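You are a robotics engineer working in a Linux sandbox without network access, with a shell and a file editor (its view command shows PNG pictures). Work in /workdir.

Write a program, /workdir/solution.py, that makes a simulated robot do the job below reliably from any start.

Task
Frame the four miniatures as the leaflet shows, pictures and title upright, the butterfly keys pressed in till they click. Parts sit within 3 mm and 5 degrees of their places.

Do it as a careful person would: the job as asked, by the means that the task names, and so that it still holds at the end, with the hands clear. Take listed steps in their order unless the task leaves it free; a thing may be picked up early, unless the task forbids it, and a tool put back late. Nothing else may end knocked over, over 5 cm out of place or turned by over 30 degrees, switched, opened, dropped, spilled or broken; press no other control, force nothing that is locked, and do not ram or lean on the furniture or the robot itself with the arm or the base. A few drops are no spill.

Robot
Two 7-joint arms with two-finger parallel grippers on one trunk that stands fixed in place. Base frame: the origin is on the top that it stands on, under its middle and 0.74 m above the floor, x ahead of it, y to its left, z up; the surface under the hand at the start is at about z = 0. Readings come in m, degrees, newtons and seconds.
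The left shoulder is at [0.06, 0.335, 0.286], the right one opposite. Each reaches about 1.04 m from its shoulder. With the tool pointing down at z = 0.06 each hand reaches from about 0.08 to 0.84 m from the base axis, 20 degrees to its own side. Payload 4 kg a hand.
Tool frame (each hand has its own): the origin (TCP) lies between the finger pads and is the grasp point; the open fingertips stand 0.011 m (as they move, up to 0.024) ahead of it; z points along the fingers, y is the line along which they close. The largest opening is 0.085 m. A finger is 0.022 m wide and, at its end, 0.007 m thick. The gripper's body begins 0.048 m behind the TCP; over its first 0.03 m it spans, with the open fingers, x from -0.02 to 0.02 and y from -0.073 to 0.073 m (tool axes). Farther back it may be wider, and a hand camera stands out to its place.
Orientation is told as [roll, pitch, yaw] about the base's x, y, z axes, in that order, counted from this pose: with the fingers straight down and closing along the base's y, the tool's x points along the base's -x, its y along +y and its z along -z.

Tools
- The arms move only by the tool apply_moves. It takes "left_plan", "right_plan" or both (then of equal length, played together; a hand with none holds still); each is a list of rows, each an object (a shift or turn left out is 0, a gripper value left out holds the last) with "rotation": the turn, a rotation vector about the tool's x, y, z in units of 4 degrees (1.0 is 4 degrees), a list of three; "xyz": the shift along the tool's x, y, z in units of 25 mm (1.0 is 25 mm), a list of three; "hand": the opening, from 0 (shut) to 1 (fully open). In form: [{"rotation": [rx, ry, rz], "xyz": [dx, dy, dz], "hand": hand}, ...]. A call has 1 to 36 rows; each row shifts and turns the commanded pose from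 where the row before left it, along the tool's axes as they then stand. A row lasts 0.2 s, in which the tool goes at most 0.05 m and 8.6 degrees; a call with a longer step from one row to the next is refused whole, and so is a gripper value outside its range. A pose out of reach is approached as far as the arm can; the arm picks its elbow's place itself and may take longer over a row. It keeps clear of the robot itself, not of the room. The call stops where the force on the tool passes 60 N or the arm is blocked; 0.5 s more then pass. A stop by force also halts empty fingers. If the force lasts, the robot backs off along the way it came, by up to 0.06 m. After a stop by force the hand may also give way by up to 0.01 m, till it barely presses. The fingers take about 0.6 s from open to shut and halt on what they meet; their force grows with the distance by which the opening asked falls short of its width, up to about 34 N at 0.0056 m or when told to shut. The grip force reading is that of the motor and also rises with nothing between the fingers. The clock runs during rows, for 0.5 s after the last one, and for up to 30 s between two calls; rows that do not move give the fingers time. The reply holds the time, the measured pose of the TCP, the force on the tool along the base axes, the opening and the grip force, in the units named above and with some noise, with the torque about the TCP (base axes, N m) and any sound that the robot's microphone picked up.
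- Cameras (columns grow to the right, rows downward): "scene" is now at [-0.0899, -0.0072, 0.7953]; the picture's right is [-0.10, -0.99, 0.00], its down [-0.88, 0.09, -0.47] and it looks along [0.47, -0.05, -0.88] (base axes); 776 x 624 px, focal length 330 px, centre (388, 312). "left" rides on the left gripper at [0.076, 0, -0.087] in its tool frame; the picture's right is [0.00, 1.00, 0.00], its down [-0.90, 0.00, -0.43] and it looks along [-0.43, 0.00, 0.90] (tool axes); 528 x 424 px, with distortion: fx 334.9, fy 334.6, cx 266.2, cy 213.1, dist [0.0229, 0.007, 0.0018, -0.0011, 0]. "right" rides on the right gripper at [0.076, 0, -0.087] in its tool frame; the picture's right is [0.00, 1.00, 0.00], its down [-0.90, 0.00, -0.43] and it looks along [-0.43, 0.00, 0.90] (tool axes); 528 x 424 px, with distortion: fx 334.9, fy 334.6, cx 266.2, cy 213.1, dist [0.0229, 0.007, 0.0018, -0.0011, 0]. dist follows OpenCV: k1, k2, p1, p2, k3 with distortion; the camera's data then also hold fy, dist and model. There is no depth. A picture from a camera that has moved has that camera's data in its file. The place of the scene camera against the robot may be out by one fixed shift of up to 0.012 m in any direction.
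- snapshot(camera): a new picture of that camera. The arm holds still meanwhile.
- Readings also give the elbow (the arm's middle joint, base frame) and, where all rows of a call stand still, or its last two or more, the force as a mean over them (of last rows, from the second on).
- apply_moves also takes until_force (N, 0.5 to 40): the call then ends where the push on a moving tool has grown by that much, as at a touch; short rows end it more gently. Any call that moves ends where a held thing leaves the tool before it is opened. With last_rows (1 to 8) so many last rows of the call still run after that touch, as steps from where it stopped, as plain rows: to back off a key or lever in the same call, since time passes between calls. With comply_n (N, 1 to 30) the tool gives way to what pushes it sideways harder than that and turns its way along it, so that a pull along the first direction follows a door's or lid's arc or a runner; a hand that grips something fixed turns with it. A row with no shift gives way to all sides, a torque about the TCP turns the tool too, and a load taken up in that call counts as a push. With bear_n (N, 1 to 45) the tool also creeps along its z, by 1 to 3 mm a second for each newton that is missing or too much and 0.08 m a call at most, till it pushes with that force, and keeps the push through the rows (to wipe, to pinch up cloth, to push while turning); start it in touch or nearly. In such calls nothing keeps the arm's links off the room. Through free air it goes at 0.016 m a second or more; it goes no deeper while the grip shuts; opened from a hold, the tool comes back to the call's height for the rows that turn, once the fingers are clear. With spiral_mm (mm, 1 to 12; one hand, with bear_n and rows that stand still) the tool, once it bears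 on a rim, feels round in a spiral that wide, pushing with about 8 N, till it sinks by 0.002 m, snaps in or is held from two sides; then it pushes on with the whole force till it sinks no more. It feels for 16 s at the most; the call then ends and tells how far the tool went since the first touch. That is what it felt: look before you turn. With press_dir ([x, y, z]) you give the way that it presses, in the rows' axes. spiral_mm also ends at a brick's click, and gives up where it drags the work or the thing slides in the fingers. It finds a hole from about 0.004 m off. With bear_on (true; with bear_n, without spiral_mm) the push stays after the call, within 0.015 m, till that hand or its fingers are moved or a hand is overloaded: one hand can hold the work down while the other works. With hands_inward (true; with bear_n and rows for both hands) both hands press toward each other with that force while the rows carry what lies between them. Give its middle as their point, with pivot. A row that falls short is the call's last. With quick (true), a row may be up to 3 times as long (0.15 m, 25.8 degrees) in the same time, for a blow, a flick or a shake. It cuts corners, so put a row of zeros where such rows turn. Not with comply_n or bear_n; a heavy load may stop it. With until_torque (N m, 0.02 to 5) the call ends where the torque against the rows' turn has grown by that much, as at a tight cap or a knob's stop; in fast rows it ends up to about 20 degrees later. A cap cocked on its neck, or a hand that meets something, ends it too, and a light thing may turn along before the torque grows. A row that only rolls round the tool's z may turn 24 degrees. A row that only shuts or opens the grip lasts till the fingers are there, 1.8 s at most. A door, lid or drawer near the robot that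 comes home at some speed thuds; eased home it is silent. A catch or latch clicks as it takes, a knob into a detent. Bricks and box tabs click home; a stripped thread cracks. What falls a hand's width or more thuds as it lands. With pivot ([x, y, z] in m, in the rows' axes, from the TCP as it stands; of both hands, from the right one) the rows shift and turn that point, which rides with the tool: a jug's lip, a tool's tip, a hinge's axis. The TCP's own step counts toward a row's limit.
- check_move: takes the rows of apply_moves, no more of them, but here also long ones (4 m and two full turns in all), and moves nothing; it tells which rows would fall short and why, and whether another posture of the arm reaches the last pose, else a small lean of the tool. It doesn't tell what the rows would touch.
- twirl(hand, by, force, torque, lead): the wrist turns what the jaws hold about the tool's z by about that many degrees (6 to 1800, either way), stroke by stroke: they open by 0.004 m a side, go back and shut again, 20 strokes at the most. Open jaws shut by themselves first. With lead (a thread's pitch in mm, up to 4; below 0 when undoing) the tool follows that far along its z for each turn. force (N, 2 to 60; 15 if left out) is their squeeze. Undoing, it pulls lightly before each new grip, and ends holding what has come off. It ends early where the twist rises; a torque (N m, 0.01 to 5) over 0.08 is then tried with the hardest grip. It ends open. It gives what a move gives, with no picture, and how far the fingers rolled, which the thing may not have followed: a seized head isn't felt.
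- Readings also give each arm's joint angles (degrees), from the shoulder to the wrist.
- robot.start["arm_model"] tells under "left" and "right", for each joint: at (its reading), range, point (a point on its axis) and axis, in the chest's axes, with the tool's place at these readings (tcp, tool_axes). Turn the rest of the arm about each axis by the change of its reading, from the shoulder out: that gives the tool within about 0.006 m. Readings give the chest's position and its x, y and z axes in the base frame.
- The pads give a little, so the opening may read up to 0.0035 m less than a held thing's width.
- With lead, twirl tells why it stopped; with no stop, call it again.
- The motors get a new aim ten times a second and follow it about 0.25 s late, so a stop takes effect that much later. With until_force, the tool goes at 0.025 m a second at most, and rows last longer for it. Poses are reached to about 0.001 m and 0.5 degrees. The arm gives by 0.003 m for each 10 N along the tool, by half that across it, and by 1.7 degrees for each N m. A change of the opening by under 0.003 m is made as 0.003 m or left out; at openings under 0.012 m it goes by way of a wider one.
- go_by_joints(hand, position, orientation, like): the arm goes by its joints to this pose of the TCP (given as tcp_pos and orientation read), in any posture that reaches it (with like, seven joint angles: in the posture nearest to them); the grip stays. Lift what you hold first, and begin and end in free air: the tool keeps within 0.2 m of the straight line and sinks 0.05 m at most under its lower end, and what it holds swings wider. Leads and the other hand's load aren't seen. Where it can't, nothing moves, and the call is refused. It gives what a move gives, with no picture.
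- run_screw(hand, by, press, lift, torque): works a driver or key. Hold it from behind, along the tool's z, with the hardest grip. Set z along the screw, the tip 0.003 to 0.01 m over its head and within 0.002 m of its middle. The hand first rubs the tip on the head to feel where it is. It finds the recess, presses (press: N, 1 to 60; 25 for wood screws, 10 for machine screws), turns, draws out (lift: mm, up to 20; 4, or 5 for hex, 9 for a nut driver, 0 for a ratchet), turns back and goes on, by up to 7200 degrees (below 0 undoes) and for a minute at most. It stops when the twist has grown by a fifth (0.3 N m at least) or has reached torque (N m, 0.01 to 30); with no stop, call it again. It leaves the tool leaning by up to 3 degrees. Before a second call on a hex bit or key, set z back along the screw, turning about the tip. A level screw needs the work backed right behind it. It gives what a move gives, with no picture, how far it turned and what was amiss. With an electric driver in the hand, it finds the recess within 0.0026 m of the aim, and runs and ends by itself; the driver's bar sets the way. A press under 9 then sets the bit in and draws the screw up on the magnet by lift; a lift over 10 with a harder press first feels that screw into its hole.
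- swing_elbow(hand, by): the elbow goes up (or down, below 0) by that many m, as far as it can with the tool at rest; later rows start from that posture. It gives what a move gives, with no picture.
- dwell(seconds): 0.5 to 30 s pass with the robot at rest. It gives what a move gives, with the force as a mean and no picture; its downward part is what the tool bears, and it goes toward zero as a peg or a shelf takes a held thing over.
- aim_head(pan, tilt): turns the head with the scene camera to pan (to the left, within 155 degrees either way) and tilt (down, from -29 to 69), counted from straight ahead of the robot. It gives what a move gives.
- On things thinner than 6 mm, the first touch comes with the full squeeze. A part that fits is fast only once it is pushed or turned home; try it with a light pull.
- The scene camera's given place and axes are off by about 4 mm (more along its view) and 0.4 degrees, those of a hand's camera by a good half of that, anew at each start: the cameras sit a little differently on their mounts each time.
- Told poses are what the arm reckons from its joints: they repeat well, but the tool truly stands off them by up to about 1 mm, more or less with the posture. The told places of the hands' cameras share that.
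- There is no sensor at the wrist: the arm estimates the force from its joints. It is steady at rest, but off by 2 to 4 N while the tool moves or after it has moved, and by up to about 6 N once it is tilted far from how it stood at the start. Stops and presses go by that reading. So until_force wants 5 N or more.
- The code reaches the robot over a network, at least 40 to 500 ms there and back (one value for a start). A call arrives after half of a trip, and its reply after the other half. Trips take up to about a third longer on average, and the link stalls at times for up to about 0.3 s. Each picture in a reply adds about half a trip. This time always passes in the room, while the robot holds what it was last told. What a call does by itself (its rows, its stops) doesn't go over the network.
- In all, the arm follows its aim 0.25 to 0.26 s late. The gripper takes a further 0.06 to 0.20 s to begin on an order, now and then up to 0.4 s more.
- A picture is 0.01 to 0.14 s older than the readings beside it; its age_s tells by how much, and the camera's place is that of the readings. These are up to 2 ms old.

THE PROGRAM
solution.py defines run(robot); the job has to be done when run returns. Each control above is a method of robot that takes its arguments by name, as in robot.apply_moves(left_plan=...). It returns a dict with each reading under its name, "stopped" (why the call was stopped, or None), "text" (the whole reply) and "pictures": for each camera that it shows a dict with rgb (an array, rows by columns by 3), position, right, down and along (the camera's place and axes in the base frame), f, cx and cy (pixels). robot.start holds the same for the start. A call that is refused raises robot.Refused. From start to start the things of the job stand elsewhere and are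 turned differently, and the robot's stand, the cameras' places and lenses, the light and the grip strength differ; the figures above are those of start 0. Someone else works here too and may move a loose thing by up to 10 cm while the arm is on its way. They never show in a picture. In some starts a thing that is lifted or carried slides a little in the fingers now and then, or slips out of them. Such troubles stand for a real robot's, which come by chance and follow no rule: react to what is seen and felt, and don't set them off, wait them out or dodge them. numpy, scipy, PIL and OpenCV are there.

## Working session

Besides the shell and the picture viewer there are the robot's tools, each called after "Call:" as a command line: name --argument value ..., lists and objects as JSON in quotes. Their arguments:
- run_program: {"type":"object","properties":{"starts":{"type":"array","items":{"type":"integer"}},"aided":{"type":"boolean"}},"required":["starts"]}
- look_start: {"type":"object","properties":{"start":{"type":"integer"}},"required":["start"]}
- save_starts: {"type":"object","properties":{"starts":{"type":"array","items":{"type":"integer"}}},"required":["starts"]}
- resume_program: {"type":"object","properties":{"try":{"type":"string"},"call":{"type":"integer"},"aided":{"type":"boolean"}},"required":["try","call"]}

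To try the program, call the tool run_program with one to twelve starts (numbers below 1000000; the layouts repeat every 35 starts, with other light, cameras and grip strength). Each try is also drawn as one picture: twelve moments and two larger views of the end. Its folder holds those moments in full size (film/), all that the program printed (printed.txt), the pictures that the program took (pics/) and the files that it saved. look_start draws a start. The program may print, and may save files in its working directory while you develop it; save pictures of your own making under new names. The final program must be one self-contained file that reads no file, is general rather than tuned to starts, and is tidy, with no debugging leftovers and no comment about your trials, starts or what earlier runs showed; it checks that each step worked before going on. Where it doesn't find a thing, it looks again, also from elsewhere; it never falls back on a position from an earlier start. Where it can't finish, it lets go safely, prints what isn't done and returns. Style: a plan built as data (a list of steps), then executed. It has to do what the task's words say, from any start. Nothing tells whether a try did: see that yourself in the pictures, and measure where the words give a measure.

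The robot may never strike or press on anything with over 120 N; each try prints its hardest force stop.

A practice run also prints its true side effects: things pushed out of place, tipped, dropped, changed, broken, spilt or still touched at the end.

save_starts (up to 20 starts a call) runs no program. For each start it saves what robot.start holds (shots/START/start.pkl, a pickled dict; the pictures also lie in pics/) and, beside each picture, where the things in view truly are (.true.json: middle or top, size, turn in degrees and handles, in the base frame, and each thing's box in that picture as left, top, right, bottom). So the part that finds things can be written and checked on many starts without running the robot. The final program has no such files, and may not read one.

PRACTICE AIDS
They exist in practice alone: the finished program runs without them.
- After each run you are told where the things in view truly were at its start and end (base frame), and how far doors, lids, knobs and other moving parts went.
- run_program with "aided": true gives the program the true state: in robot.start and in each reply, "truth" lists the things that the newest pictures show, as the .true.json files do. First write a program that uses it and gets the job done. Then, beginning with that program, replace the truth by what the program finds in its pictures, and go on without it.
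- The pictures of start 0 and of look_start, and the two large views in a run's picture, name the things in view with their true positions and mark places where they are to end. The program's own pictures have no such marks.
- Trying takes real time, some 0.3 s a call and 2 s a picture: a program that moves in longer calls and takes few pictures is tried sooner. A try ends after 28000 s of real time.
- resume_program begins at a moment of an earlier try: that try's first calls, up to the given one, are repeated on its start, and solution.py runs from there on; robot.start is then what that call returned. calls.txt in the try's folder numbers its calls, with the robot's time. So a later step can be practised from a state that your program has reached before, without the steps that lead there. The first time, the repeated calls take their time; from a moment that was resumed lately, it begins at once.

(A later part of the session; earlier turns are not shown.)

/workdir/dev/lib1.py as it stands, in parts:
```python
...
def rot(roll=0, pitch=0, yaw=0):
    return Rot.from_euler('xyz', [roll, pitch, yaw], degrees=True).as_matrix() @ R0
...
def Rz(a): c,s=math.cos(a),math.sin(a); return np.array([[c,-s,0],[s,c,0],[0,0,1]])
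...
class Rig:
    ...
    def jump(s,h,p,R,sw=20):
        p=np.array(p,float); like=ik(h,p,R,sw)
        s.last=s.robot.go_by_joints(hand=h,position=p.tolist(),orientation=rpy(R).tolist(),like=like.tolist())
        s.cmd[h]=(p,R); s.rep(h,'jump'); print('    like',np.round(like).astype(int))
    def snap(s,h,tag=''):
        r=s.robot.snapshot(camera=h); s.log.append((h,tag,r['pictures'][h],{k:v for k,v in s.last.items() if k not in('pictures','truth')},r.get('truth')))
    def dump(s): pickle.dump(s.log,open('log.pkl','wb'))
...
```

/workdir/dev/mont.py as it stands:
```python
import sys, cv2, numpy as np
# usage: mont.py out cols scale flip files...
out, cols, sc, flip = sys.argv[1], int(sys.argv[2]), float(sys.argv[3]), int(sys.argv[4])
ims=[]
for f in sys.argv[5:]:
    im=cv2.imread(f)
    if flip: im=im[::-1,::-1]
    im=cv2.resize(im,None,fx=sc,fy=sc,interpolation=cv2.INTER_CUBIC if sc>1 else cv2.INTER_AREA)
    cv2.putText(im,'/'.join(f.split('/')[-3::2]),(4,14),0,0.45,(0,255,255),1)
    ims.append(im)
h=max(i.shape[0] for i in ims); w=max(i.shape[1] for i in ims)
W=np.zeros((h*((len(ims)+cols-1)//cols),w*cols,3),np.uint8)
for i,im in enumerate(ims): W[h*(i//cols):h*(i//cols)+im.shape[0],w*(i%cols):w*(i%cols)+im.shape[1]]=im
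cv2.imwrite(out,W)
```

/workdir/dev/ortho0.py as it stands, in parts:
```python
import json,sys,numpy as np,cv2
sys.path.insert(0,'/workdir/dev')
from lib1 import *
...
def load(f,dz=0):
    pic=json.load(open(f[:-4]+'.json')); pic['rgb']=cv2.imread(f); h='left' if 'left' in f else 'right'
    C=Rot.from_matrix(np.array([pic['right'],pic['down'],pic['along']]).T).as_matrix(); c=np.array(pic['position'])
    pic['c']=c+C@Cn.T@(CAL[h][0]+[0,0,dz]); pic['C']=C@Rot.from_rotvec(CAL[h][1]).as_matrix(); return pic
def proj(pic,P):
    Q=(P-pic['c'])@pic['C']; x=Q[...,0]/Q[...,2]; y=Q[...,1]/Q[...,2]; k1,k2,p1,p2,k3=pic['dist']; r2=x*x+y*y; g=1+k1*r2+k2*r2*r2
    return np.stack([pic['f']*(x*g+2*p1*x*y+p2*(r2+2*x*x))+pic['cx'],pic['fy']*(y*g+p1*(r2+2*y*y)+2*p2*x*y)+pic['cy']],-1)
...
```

View /tmp/a.png

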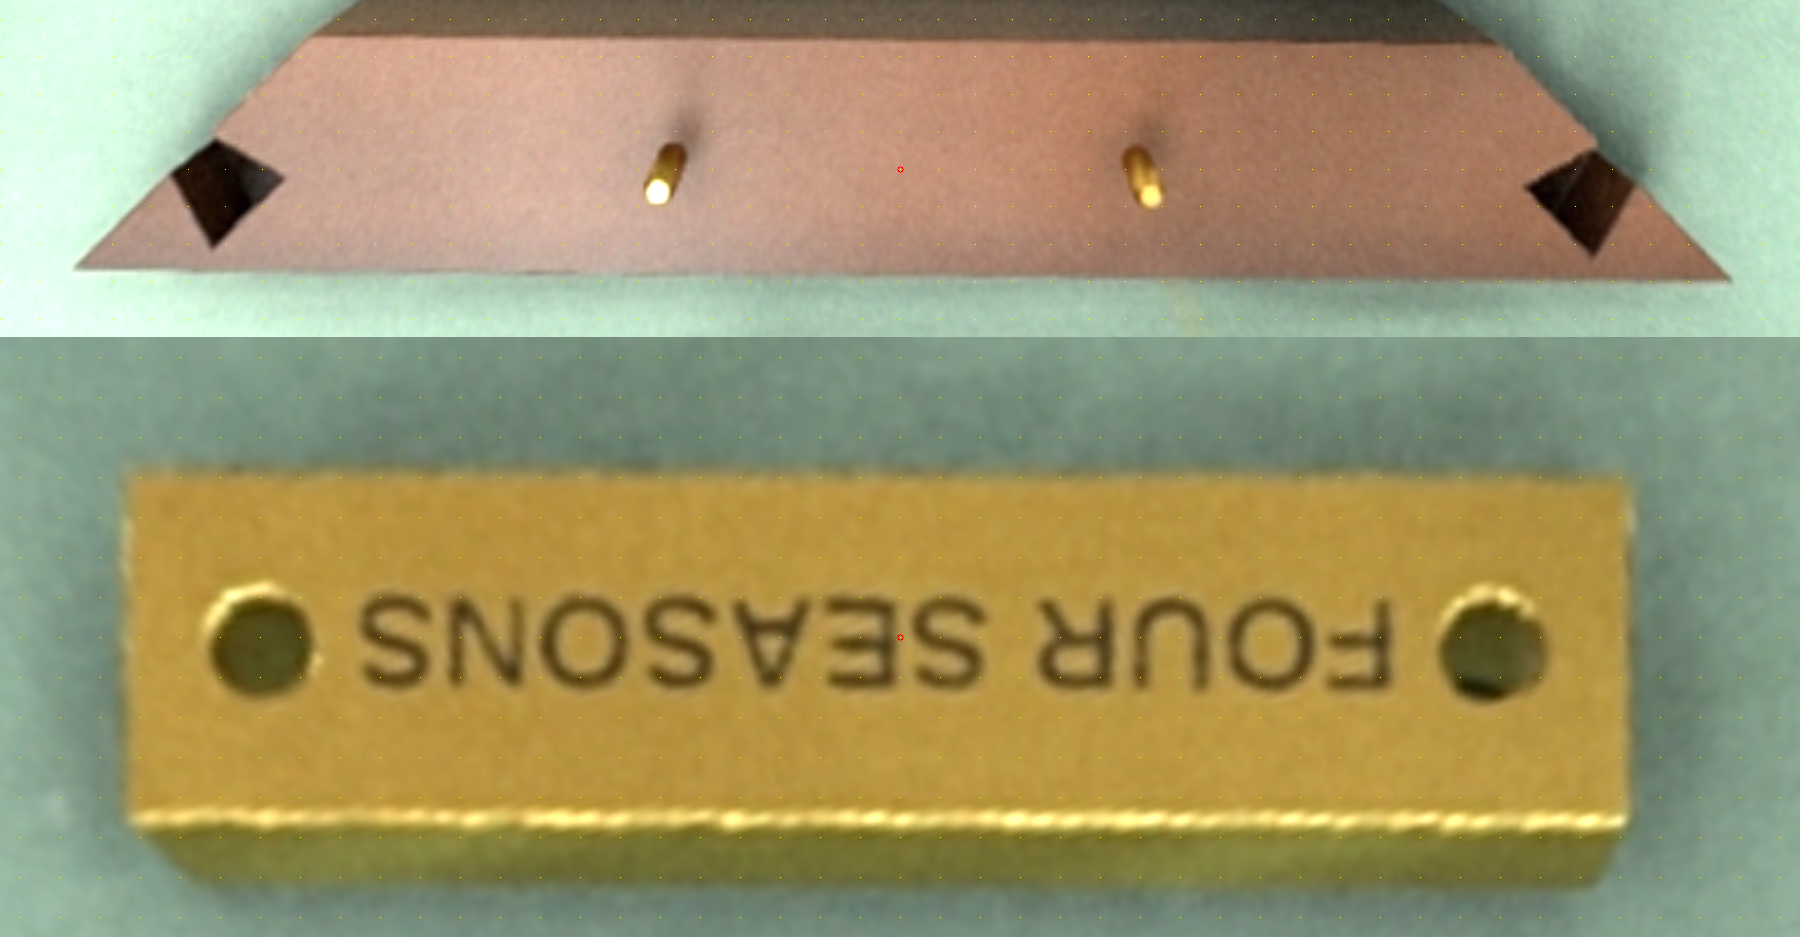

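View /tmp/b.png

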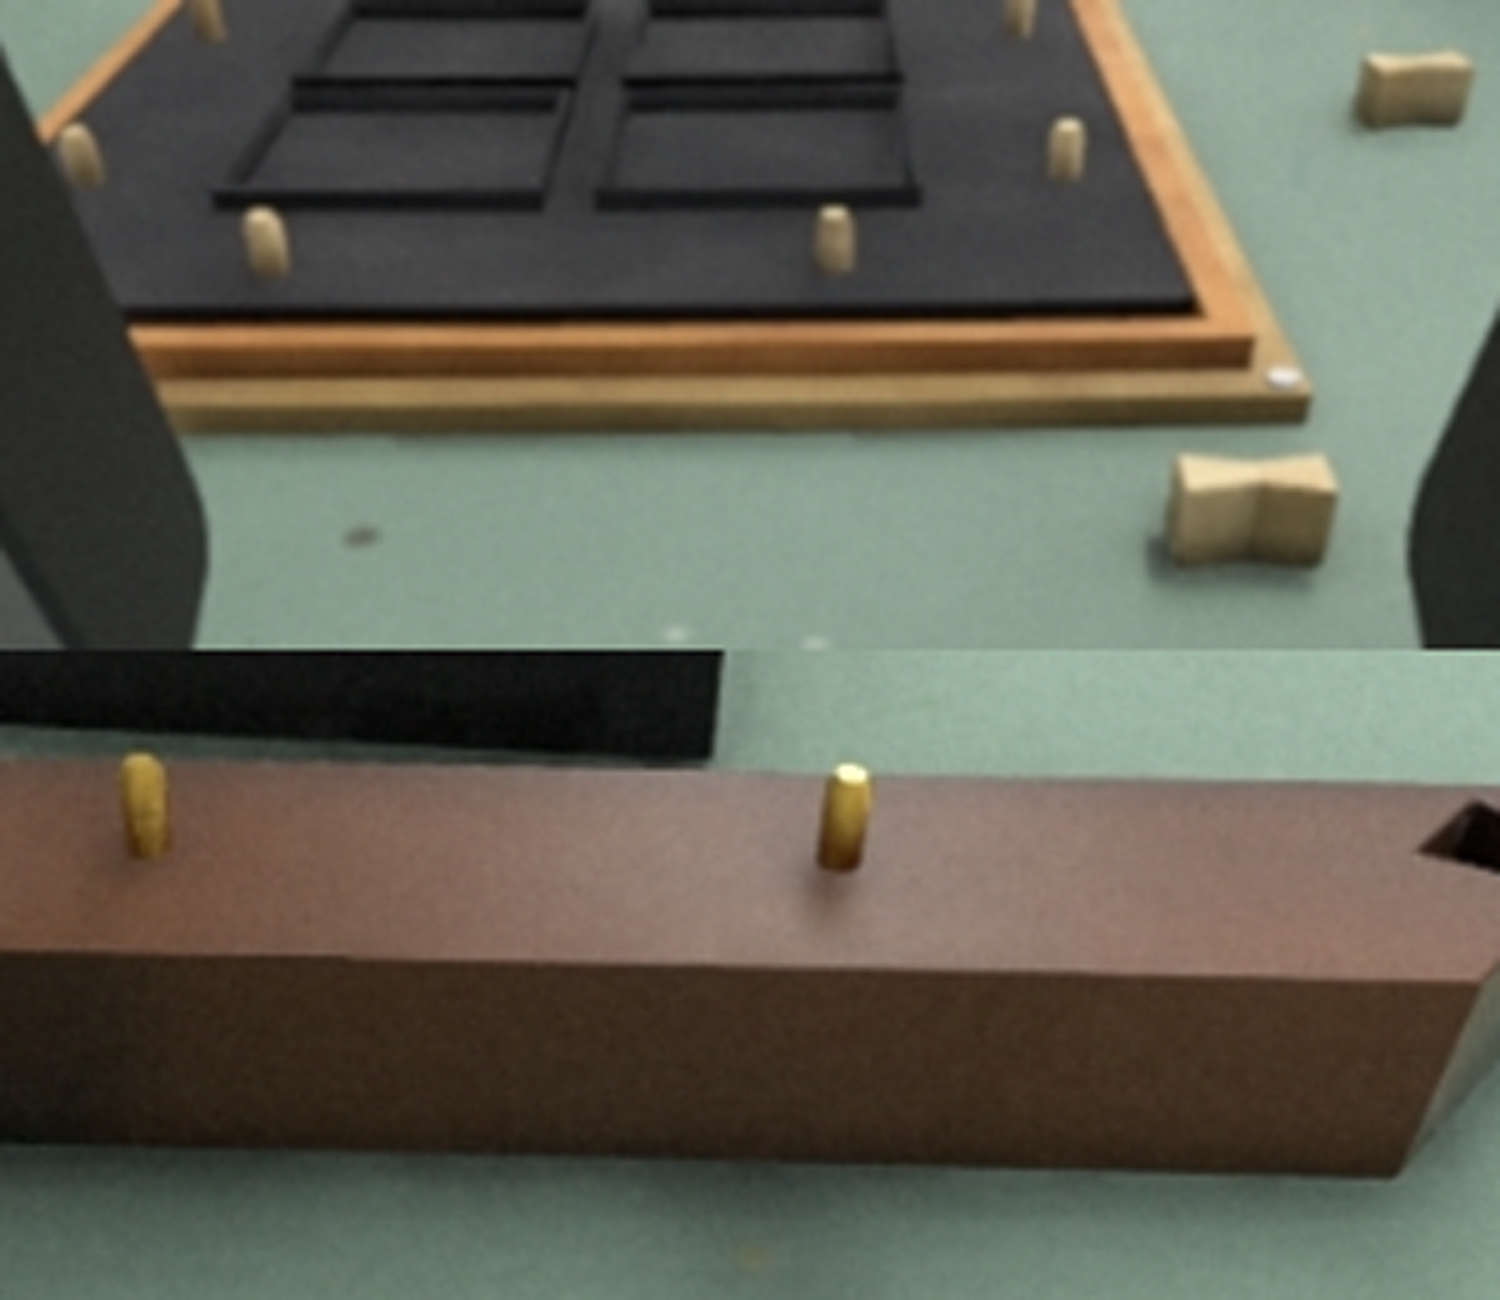

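```bash
cd /workdir; cat > /tmp/col.py <<'EOF'
import sys,json,pickle; sys.path.insert(0,'/workdir/dev')
from ortho0 import *
def mk(p):
    p=dict(p); p['C']=np.array([p['right'],p['down'],p['along']]).T; p['c']=p['position']; p.setdefault('dist',[0]*5); p.setdefault('fy',p['f']); return p
pts={}; leaf=[]; tabs=[]
for s in range(20):
    st=pickle.load(open(f'/workdir/shots/{s}/start.pkl','rb'))
    th=json.load(open(f'/workdir/shots/{s}/pics/000_scene.true.json'))['things']
    for cam in ('scene','left','right'):
        p=mk(st['pictures'][cam]); im=cv2.GaussianBlur(p['rgb'].astype(np.float32),(0,0),0.7)+4
        L=np.log(im); a=L[...,0]-L[...,1]; b=L[...,2]-L[...,1]
        m=(a<-0.08)&(a>-0.45)&(b<-0.02)&(b>-0.35)&(im[...,1]>70)
        tab=np.median(L[m],0); tabs.append(np.r_[tab[0]-tab[1],tab[2]-tab[1],np.exp(tab[1])])
        for t in json.load(open(f'/workdir/shots/{s}/pics/000_{cam}.true.json'))['things']:
            if 'box' not in t: continue
            n=t['name'].split()[0]; sz={'moulding':(.15,.02),'pinned':(.15,.02),'butterfly':(.004,.004),'title':(.05,.01),'shut':(.06,.18)}.get(n,(.046,.046))
            if n in('leaflet','frame','sketchbook','brush','masking'): continue
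            k=6 if n=='butterfly' else 25
            Q=np.c_[(np.random.rand(k,2)-.5)*sz,np.zeros(k)]@Rz(np.radians(t['yaw'])).T+[*t['centre'][:2],min(t['foot_top_z'][1],.022 if n!='shut' else 1)]
            uv=np.round(proj(p,Q)).astype(int); ok=(uv[:,0]>=0)&(uv[:,1]>=0)&(uv[:,0]<im.shape[1])&(uv[:,1]<im.shape[0])
            if cam=='scene' and n in('butterfly','title'): continue
            d=L[uv[ok,1],uv[ok,0]]-tab; pts.setdefault(n.replace('pinned','moulding'),[]).append(np.c_[d[:,0]-d[:,1],d[:,2]-d[:,1],d[:,1]])
        if cam=='scene':
            lf=[t for t in th if t['name']=='leaflet'][0]
            u,v=np.meshgrid(np.linspace(.08,.23,130),np.linspace(.16,0,130))
            Q=np.stack([u,-.0965+v*math.sin(math.radians(27)),v*math.cos(math.radians(27))],-1)@Rz(np.radians(lf['yaw'])).T+[*lf['centre'][:2],0]
            uv=proj(p,Q).astype(np.float32); leaf.append(cv2.remap(p['rgb'],uv[...,0],uv[...,1],cv2.INTER_CUBIC)[...,::-1])
print(np.percentile(tabs,[0,10,50,90,100],axis=0))
W=np.full((650,1300,3),255,np.uint8)
col={'green':(0,170,0),'yellow':(0,210,230),'red':(0,0,255),'blue':(255,0,0),'moulding':(30,50,90),'butterfly':(255,0,255),'title':(0,0,0),'shut':(200,200,0)}
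for g in np.arange(-2,2.1,.25):
    for o in (0,650):
        cv2.line(W,(o+int(200+g*250),0),(o+int(200+g*250),650),(220,220,220) if g else (0,0,0)) if -.8<g<1.8 else 0
    cv2.line(W,(0,int(250-g*200)),(1300,int(250-g*200)),(220,220,220) if g else (0,0,0))
for n,v in pts.items():
    v=np.vstack(v); print(n,np.percentile(v,[15,50,85],axis=0).T.round(2).tolist())
    for a,b,l in v:
        cv2.circle(W,(int(200+a*250),int(250-b*200)),1,col[n],-1); cv2.circle(W,(int(850+a*250),int(250-l*200)),1,col[n],-1)
cv2.imwrite('/tmp/a.png',np.vstack([W,np.hstack(leaf[:10]),np.hstack(leaf[10:])]))
EOF
python3 /tmp/col.py
```

```text
[[ -0.22  -0.31 100.09]
 [ -0.19  -0.19 126.71]
 [ -0.13  -0.15 141.13]
 [ -0.1   -0.11 155.62]
 [ -0.08  -0.1  183.91]]
green [[-0.38, -0.24, 0.01], [-0.91, -0.56, 0.13], [-0.08, 0.13, 0.43]]
yellow [[0.18, 0.27, 0.33], [-1.65, -0.69, -0.14], [0.17, 0.3, 0.46]]
red [[0.39, 0.96, 1.22], [-0.52, -0.31, -0.11], [-0.99, -0.62, 0.1]]
blue [[-0.29, -0.1, 0.05], [0.25, 0.41, 0.59], [-0.31, -0.0, 0.32]]
moulding [[0.35, 0.46, 0.52], [-0.15, -0.07, 0.02], [-0.77, -0.62, -0.37]]
shut [[0.33, 0.35, 0.36], [-0.31, -0.29, -0.26], [-0.06, 0.04, 0.18]]
butterfly [[0.21, 0.26, 0.3], [-0.2, -0.14, -0.11], [0.12, 0.32, 0.42]]
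title [[0.32, 0.34, 0.36], [-0.64, -0.6, -0.56], [-0.2, -0.02, 0.16]]
```

View /tmp/a.png

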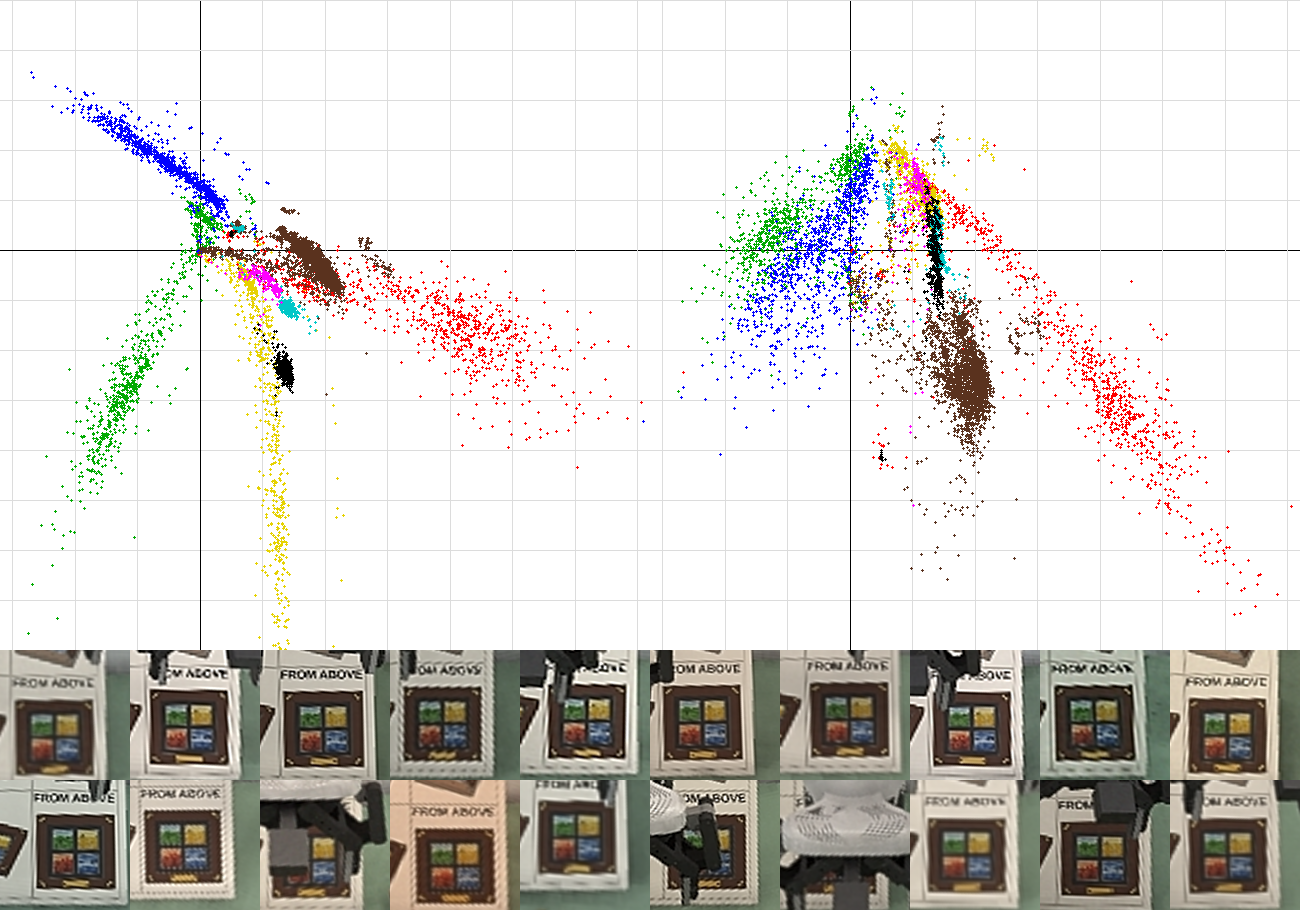

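```bash
cd /workdir; cat dev/lib1.py > solution.py; cat >> solution.py <<'EOF'
def run(robot):
    g = Rig(robot); g.rep=lambda *a:None
    def j(h,p,R,sw=20):
        try: g.jump(h,p,R,sw); g.snap(h); return True
        except robot.Refused as e: print('refused',e)
    j('left',[0.3,0.3,0.45],rot(0,0,0))
    j('right',[0.5,-0.3,0.42],rot(0,-45,0))
    j('right',[0.45,-0.25,0.42],rot(0,-45,-90))
    j('right',[0.42,-0.15,0.42],rot(0,-45,-160))
    j('right',[0.3,-0.3,0.42],rot(0,-45,-220))
    j('right',[0.4,-0.15,0.42],rot(0,-45,-270))
    j('right',[0.4,-0.15,0.62],rot(0,-45,-270))
    j('right',[0.12,-0.55,0.45],rot(0,0,-90))
    robot.snapshot(camera='scene')
EOF
```

```text
(no output)
```

Call:
run_program --starts '[13]' --aided true

```text
start 13: the program ran to its end; ended at 63 s after 16 calls; force stops 0; side effects: none; picture: runs/006_start13/film.png
truly, at the start (base frame, m): green miniature painting middle [0.32, -0.075, 0.006], turned -87.0 degrees; yellow miniature painting middle [0.234, -0.437, 0.006], turned 78.0 degrees; red miniature painting middle [0.499, -0.46, 0.006], turned 138.0 degrees; blue miniature painting middle [0.499, -0.089, 0.006], turned -8.0 degrees; pinned moulding middle [0.179, -0.663, 0.016], turned -166.0 degrees; moulding middle [0.401, 0.055, 0.011], turned 11.0 degrees; moulding middle [0.193, -0.52, 0.011], turned 174.0 degrees; moulding middle [0.441, 0.16, 0.011], turned -5.0 degrees; title plate middle [0.464, -0.583, 0.005], turned -114.0 degrees; butterfly key middle [0.155, -0.154, 0.007], turned -146.0 degrees; butterfly key middle [0.155, -0.062, 0.007], turned -145.0 degrees; butterfly key middle [0.561, -0.018, 0.007], turned 8.0 degrees; butterfly key middle [0.137, -0.009, 0.007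], turned 105.0 degrees; sketchbook middle [0.355, -0.825, 0.009], turned -95.0 degrees; frame back middle [0.345, -0.27, 0.015], turned -90.0 degrees; leaflet middle [0.666, -0.311, 0.133], turned -89.0 degrees
truly, at the end (base frame, m): green miniature painting middle [0.32, -0.075, 0.006], turned -87.0 degrees; yellow miniature painting middle [0.234, -0.437, 0.006], turned 78.0 degrees; red miniature painting middle [0.499, -0.46, 0.006], turned 138.0 degrees; blue miniature painting middle [0.499, -0.089, 0.006], turned -8.0 degrees; pinned moulding middle [0.179, -0.663, 0.016], turned -166.0 degrees; moulding middle [0.401, 0.055, 0.011], turned 11.0 degrees; moulding middle [0.193, -0.52, 0.011], turned 174.0 degrees; moulding middle [0.441, 0.16, 0.011], turned -5.0 degrees; title plate middle [0.464, -0.583, 0.005], turned -114.0 degrees; butterfly key middle [0.155, -0.154, 0.007], turned -146.0 degrees; butterfly key middle [0.155, -0.062, 0.007], turned -145.0 degrees; butterfly key middle [0.561, -0.018, 0.007], turned 8.0 degrees; butterfly key middle [0.137, -0.009, 0.007], turned 105.0 degrees; shut pencil case middle [0.365, 0.285, 0.017], turned -82.0 degrees
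    like [-115   14 -139   89    9  102  157]
    like [-118   17 -141  113   38   43  139]
    like [ 17  28 -36  70  48 120  47]
refused it found no way there; nothing moved
    like [-49  20 -49  84 -15 116 -45]
    like [-70  14 -78  97 -32  75 -90]
    like [ -47   12  -58   56  -35  105 -113]
    like [ 157   15 -145   90    9  102  148]
```

```bash
cd /workdir; D=$(ls -d runs/* | tail -1); F=($(ls $D/pics/*.png | tail -n +4)); python3 dev/mont.py /tmp/a.png 3 1 1 ${F[@]:1:6}; cp ${F[-1]} /tmp/b.png; echo ${F[@]}
```

```text
runs/006_start13/pics/003_left.png runs/006_start13/pics/006_right.png runs/006_start13/pics/009_right.png runs/006_start13/pics/013_right.png runs/006_start13/pics/015_right.png runs/006_start13/pics/018_right.png runs/006_start13/pics/021_right.png runs/006_start13/pics/022_scene.png
```

View /tmp/a.png

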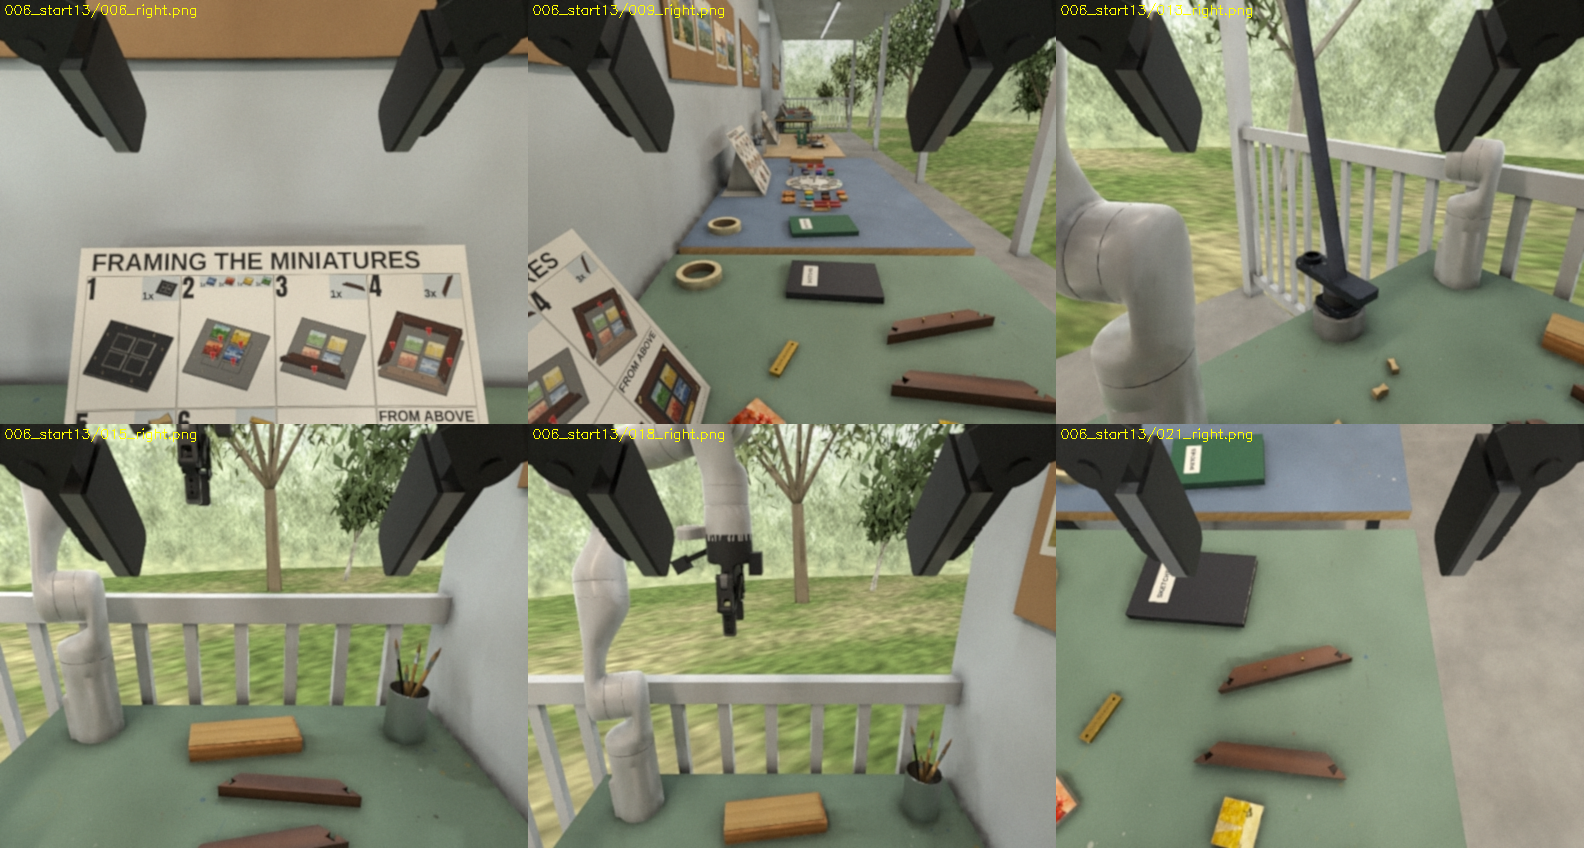

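View /tmp/b.png

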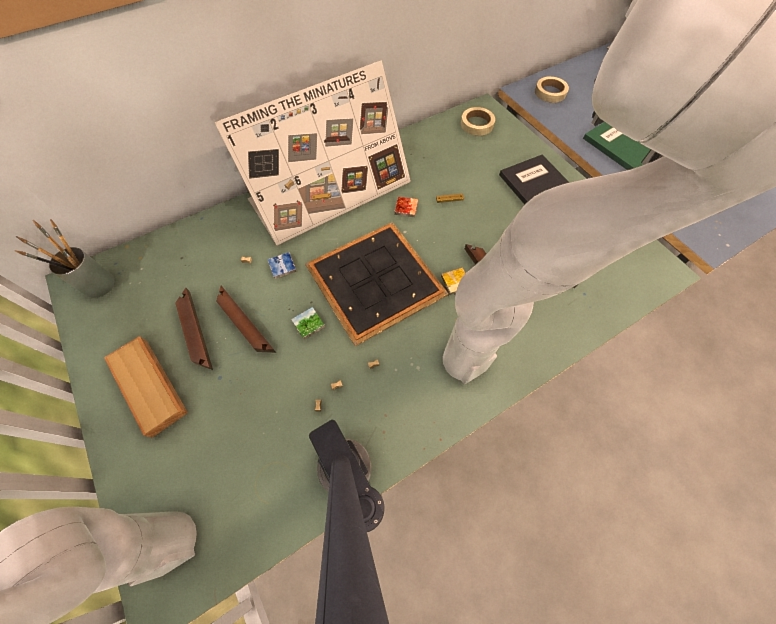

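```bash
cd /workdir; cat > /tmp/tri.py <<'EOF'
import sys,json; sys.path.insert(0,'/workdir/dev')
from ortho0 import *
np.set_printoptions(precision=3)
def ray(f,u,v,flip=True):
    p=json.load(open(f)); 
    if flip: u,v=527-u,423-v
    K=np.array([[p['f'],0,p['cx']],[0,p.get('fy',p['f']),p['cy']],[0,0,1]])
    x=cv2.undistortPoints(np.array([[[u,v]]],float),K,np.array(p.get('dist',[0]*5),float))[0,0]
    d=np.array(p['right'])*x[0]+np.array(p['down'])*x[1]+p['along']; return np.array(p['position']),d/np.linalg.norm(d)
def tri(*rs):
    A=sum(np.eye(3)-np.outer(d,d) for c,d in rs); b=sum((np.eye(3)-np.outer(d,d))@c for c,d in rs); return np.linalg.solve(A,b)
def onz(r,z): return r[0]+r[1]*(z-r[0][2])/r[1][2]
P='/workdir/runs/006_start13/pics/'
print('rail top front at wall',tri(ray(P+'015_right.json',450,599-424),ray(P+'018_right.json',962-528,683-424)))
print('brush tip',tri(ray(P+'015_right.json',441,647-424),ray(P+'018_right.json',951-528,741-424)))
S=P+'022_scene.json'
print('leaflet TL',tri(ray(P+'006_right.json',81,248),ray(S,215,122,False)),'TR',tri(ray(P+'006_right.json',465,245),ray(S,382,62,False)))
print('leaflet BL',onz(ray(S,277,244,False),0),onz(ray(S,411,182,False),0))
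print('plate front',tri(ray(P+'013_right.json',1372-1056,291),ray(S,320,426,False)),'disc',tri(ray(P+'013_right.json',1312-1056,258),ray(S,368,508,False)))
print('mast',tri(ray(P+'013_right.json',1335-1056,270),ray(S,340,462,False)))
print('table corners',[onz(ray(S,u,v,False),0) for u,v in((46,277),(492,94),(700,281),(160,622))])
print(json.load(open(S)))
EOF
python3 /tmp/tri.py
```

```text
rail top front at wall [0.805 0.438 0.256]
brush tip [0.722 0.292 0.205]
leaflet TL [ 0.707 -0.105  0.265] TR [ 0.64  -0.476  0.303]
leaflet BL [ 0.556 -0.106  0.   ] [ 0.554 -0.522  0.   ]
plate front [0.067 0.009 0.105] disc [-0.09   0.004  0.107]
mast [-0.01   0.003  0.115]
table corners [array([0.766, 0.422, 0.   ]), array([ 0.742, -0.97 ,  0.   ]), array([-0.099, -0.945,  0.   ]), array([-0.055,  0.384,  0.   ])]
{'position': [-0.1018, -0.0362, 0.7937], 'right': [-0.5288, -0.8488, 0.0], 'down': [-0.759, 0.4728, -0.4476], 'along': [0.3799, -0.2367, -0.8942], 'f': 375.4, 'cx': 388.0, 'cy': 312.0, 'age_s': 0.087}
```

```bash
cd /workdir; ls; ls dev runs shots; cat solution.py; cat dev/lib1.py
```

```text
dev
pics
runs
shots
solution.py
start0
dev:
kin0.py
lib0.py
lib1.py
mont.py
ortho0.py

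runs:
002_start1
003_start0
004_start0
005_start0
006_start13

shots:
0
1
10
11
12
13
14
15
16
17
18
19
2
3
4
5
6
7
8
9
import numpy as np, math, pickle
from scipy.spatial.transform import Rotation as Rot
np.set_printoptions(precision=2, suppress=True, linewidth=200)
R0 = np.diag([-1.0, 1.0, -1.0])
def rot(roll=0, pitch=0, yaw=0):
    return Rot.from_euler('xyz', [roll, pitch, yaw], degrees=True).as_matrix() @ R0
def rpy(R): return Rot.from_matrix(R @ R0).as_euler('xyz', degrees=True)
def Rz(a): c,s=math.cos(a),math.sin(a); return np.array([[c,-s,0],[s,c,0],[0,0,1]])
def Ry(a): c,s=math.cos(a),math.sin(a); return np.array([[c,0,s],[0,1,0],[-s,0,c]])
SG={'left':np.array([-1,1,1,1,1,1,1]),'right':np.array([1,1,-1,1,-1,1,-1])}
def ik(h,p,R,sw):
    S=np.array([0.06,0.33 if h=='left' else -0.33,0.2859]); W=p-0.3095*R[:,2]; a,b=0.4208,0.3144
    d=np.linalg.norm(W-S); n=(W-S)/d
    x=(a*a-b*b+d*d)/(2*d); r=math.sqrt(max(a*a-x*x,0))
    up=np.array([0,0,1.])-n*n[2]; up/=np.linalg.norm(up); side=np.cross(up,n)*(1 if h=='left' else -1)
    E=S+n*x+r*(up*math.cos(math.radians(sw))+side*math.sin(math.radians(sw)))
    u=(E-S)/a; a1=math.atan2(u[1],u[0]); a2=math.acos(u[2]); M=Rz(a1)@Ry(a2)
    f=M.T@(W-E)/np.linalg.norm(W-E); a3=math.atan2(f[1],f[0]); a4=math.acos(f[2]); M=M@Rz(a3)@Ry(a4)
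    N=M.T@R@np.diag([-1,-1,1.])
    return np.degrees([a1,a2,a3,a4,math.atan2(N[1,2],N[0,2]),math.acos(N[2,2]),math.atan2(N[2,1],-N[2,0])])*SG[h]
class Rig:
    def __init__(s, robot):
        s.robot = robot; s.last = robot.start; s.cmd={h:s.pose(h) for h in SG}; s.log=[]
    def pose(s, h):
        return np.array(s.last[h+'_tcp_pos']), rot(*s.last[h+'_orientation'])
    def rep(s,h,tag):
        q, Q = s.pose(h); p,R=s.cmd[h]
        print(h[0], tag, np.round(p*1000).astype(int), 'e', np.round((q-p)*1000, 1), np.round(np.degrees(Rot.from_matrix(Q@R.T).as_rotvec()), 1), s.last['stopped'] or '', 'F', s.last[h+'_wrist_force'], 'w', s.last[h+'_grip_width'], 't', s.last['time_s'], np.round(s.last[h+'_joint angles']).astype(int))
    def go(s, h, p, R=None, hand=None, step=0.045, turn=8.0, extra=0, **kw):
        p0, Ra = s.cmd[h]; p=np.array(p,float); R=Ra if R is None else R
        rv = Rot.from_matrix(Ra.T @ R).as_rotvec()
        n = max(1, math.ceil(np.linalg.norm(p-p0)/step), math.ceil(np.degrees(np.linalg.norm(rv))/turn))
        rows = []
        for i in range(n):
            Ri = Ra @ Rot.from_rotvec(rv*i/n).as_matrix()
            r = {'xyz': (Ri.T @ (p-p0)/n/0.025).tolist(), 'rotation': (np.degrees(rv)/n/4).tolist()}
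            if hand is not None: r['hand'] = hand
            rows.append(r)
        rows+=[{'xyz':[0,0,0]}]*extra
        s.last = s.robot.apply_moves(**{h+'_plan': rows}, **kw)
        s.cmd[h]=(p,R); s.rep(h,'go')
        if s.last['stopped']: s.cmd[h]=s.pose(h)
        return s.last
    def jump(s,h,p,R,sw=20):
        p=np.array(p,float); like=ik(h,p,R,sw)
        s.last=s.robot.go_by_joints(hand=h,position=p.tolist(),orientation=rpy(R).tolist(),like=like.tolist())
        s.cmd[h]=(p,R); s.rep(h,'jump'); print('    like',np.round(like).astype(int))
    def snap(s,h,tag=''):
        r=s.robot.snapshot(camera=h); s.log.append((h,tag,r['pictures'][h],{k:v for k,v in s.last.items() if k not in('pictures','truth')},r.get('truth')))
    def dump(s): pickle.dump(s.log,open('log.pkl','wb'))
    def cam_pose(s, target, dist, pitch, yaw=0):
        R = rot(0, pitch, yaw)
        c = np.array(target) - dist*(R @ np.array([-0.4268, 0, 0.9043]))
        return c - R @ np.array([0.076, 0, -0.087]), R
def run(robot):
    g = Rig(robot); g.rep=lambda *a:None
    def j(h,p,R,sw=20):
        try: g.jump(h,p,R,sw); g.snap(h); return True
        except robot.Refused as e: print('refused',e)
    j('left',[0.3,0.3,0.45],rot(0,0,0))
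    j('right',[0.5,-0.3,0.42],rot(0,-45,0))
    j('right',[0.45,-0.25,0.42],rot(0,-45,-90))
    j('right',[0.42,-0.15,0.42],rot(0,-45,-160))
    j('right',[0.3,-0.3,0.42],rot(0,-45,-220))
    j('right',[0.4,-0.15,0.42],rot(0,-45,-270))
    j('right',[0.4,-0.15,0.62],rot(0,-45,-270))
    j('right',[0.12,-0.55,0.45],rot(0,0,-90))
    robot.snapshot(camera='scene')
import numpy as np, math, pickle
from scipy.spatial.transform import Rotation as Rot
np.set_printoptions(precision=2, suppress=True, linewidth=200)
R0 = np.diag([-1.0, 1.0, -1.0])
def rot(roll=0, pitch=0, yaw=0):
    return Rot.from_euler('xyz', [roll, pitch, yaw], degrees=True).as_matrix() @ R0
def rpy(R): return Rot.from_matrix(R @ R0).as_euler('xyz', degrees=True)
def Rz(a): c,s=math.cos(a),math.sin(a); return np.array([[c,-s,0],[s,c,0],[0,0,1]])
def Ry(a): c,s=math.cos(a),math.sin(a); return np.array([[c,0,s],[0,1,0],[-s,0,c]])
SG={'left':np.array([-1,1,1,1,1,1,1]),'right':np.array([1,1,-1,1,-1,1,-1])}
def ik(h,p,R,sw):
    S=np.array([0.06,0.33 if h=='left' else -0.33,0.2859]); W=p-0.3095*R[:,2]; a,b=0.4208,0.3144
    d=np.linalg.norm(W-S); n=(W-S)/d
    x=(a*a-b*b+d*d)/(2*d); r=math.sqrt(max(a*a-x*x,0))
    up=np.array([0,0,1.])-n*n[2]; up/=np.linalg.norm(up); side=np.cross(up,n)*(1 if h=='left' else -1)
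    E=S+n*x+r*(up*math.cos(math.radians(sw))+side*math.sin(math.radians(sw)))
    u=(E-S)/a; a1=math.atan2(u[1],u[0]); a2=math.acos(u[2]); M=Rz(a1)@Ry(a2)
    f=M.T@(W-E)/np.linalg.norm(W-E); a3=math.atan2(f[1],f[0]); a4=math.acos(f[2]); M=M@Rz(a3)@Ry(a4)
    N=M.T@R@np.diag([-1,-1,1.])
    return np.degrees([a1,a2,a3,a4,math.atan2(N[1,2],N[0,2]),math.acos(N[2,2]),math.atan2(N[2,1],-N[2,0])])*SG[h]
class Rig:
    def __init__(s, robot):
        s.robot = robot; s.last = robot.start; s.cmd={h:s.pose(h) for h in SG}; s.log=[]
    def pose(s, h):
        return np.array(s.last[h+'_tcp_pos']), rot(*s.last[h+'_orientation'])
    def rep(s,h,tag):
        q, Q = s.pose(h); p,R=s.cmd[h]
        print(h[0], tag, np.round(p*1000).astype(int), 'e', np.round((q-p)*1000, 1), np.round(np.degrees(Rot.from_matrix(Q@R.T).as_rotvec()), 1), s.last['stopped'] or '', 'F', s.last[h+'_wrist_force'], 'w', s.last[h+'_grip_width'], 't', s.last['time_s'], np.round(s.last[h+'_joint angles']).astype(int))
    def go(s, h, p, R=None, hand=None, step=0.045, turn=8.0, extra=0, **kw):
        p0, Ra = s.cmd[h]; p=np.array(p,float); R=Ra if R is None else R
        rv = Rot.from_matrix(Ra.T @ R).as_rotvec()
        n = max(1, math.ceil(np.linalg.norm(p-p0)/step), math.ceil(np.degrees(np.linalg.norm(rv))/turn))
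        rows = []
        for i in range(n):
            Ri = Ra @ Rot.from_rotvec(rv*i/n).as_matrix()
            r = {'xyz': (Ri.T @ (p-p0)/n/0.025).tolist(), 'rotation': (np.degrees(rv)/n/4).tolist()}
            if hand is not None: r['hand'] = hand
            rows.append(r)
        rows+=[{'xyz':[0,0,0]}]*extra
        s.last = s.robot.apply_moves(**{h+'_plan': rows}, **kw)
        s.cmd[h]=(p,R); s.rep(h,'go')
        if s.last['stopped']: s.cmd[h]=s.pose(h)
        return s.last
    def jump(s,h,p,R,sw=20):
        p=np.array(p,float); like=ik(h,p,R,sw)
        s.last=s.robot.go_by_joints(hand=h,position=p.tolist(),orientation=rpy(R).tolist(),like=like.tolist())
        s.cmd[h]=(p,R); s.rep(h,'jump'); print('    like',np.round(like).astype(int))
    def snap(s,h,tag=''):
        r=s.robot.snapshot(camera=h); s.log.append((h,tag,r['pictures'][h],{k:v for k,v in s.last.items() if k not in('pictures','truth')},r.get('truth')))
    def dump(s): pickle.dump(s.log,open('log.pkl','wb'))
    def cam_pose(s, target, dist, pitch, yaw=0):
        R = rot(0, pitch, yaw)
        c = np.array(target) - dist*(R @ np.array([-0.4268, 0, 0.9043]))
        return c - R @ np.array([0.076, 0, -0.087]), R
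```

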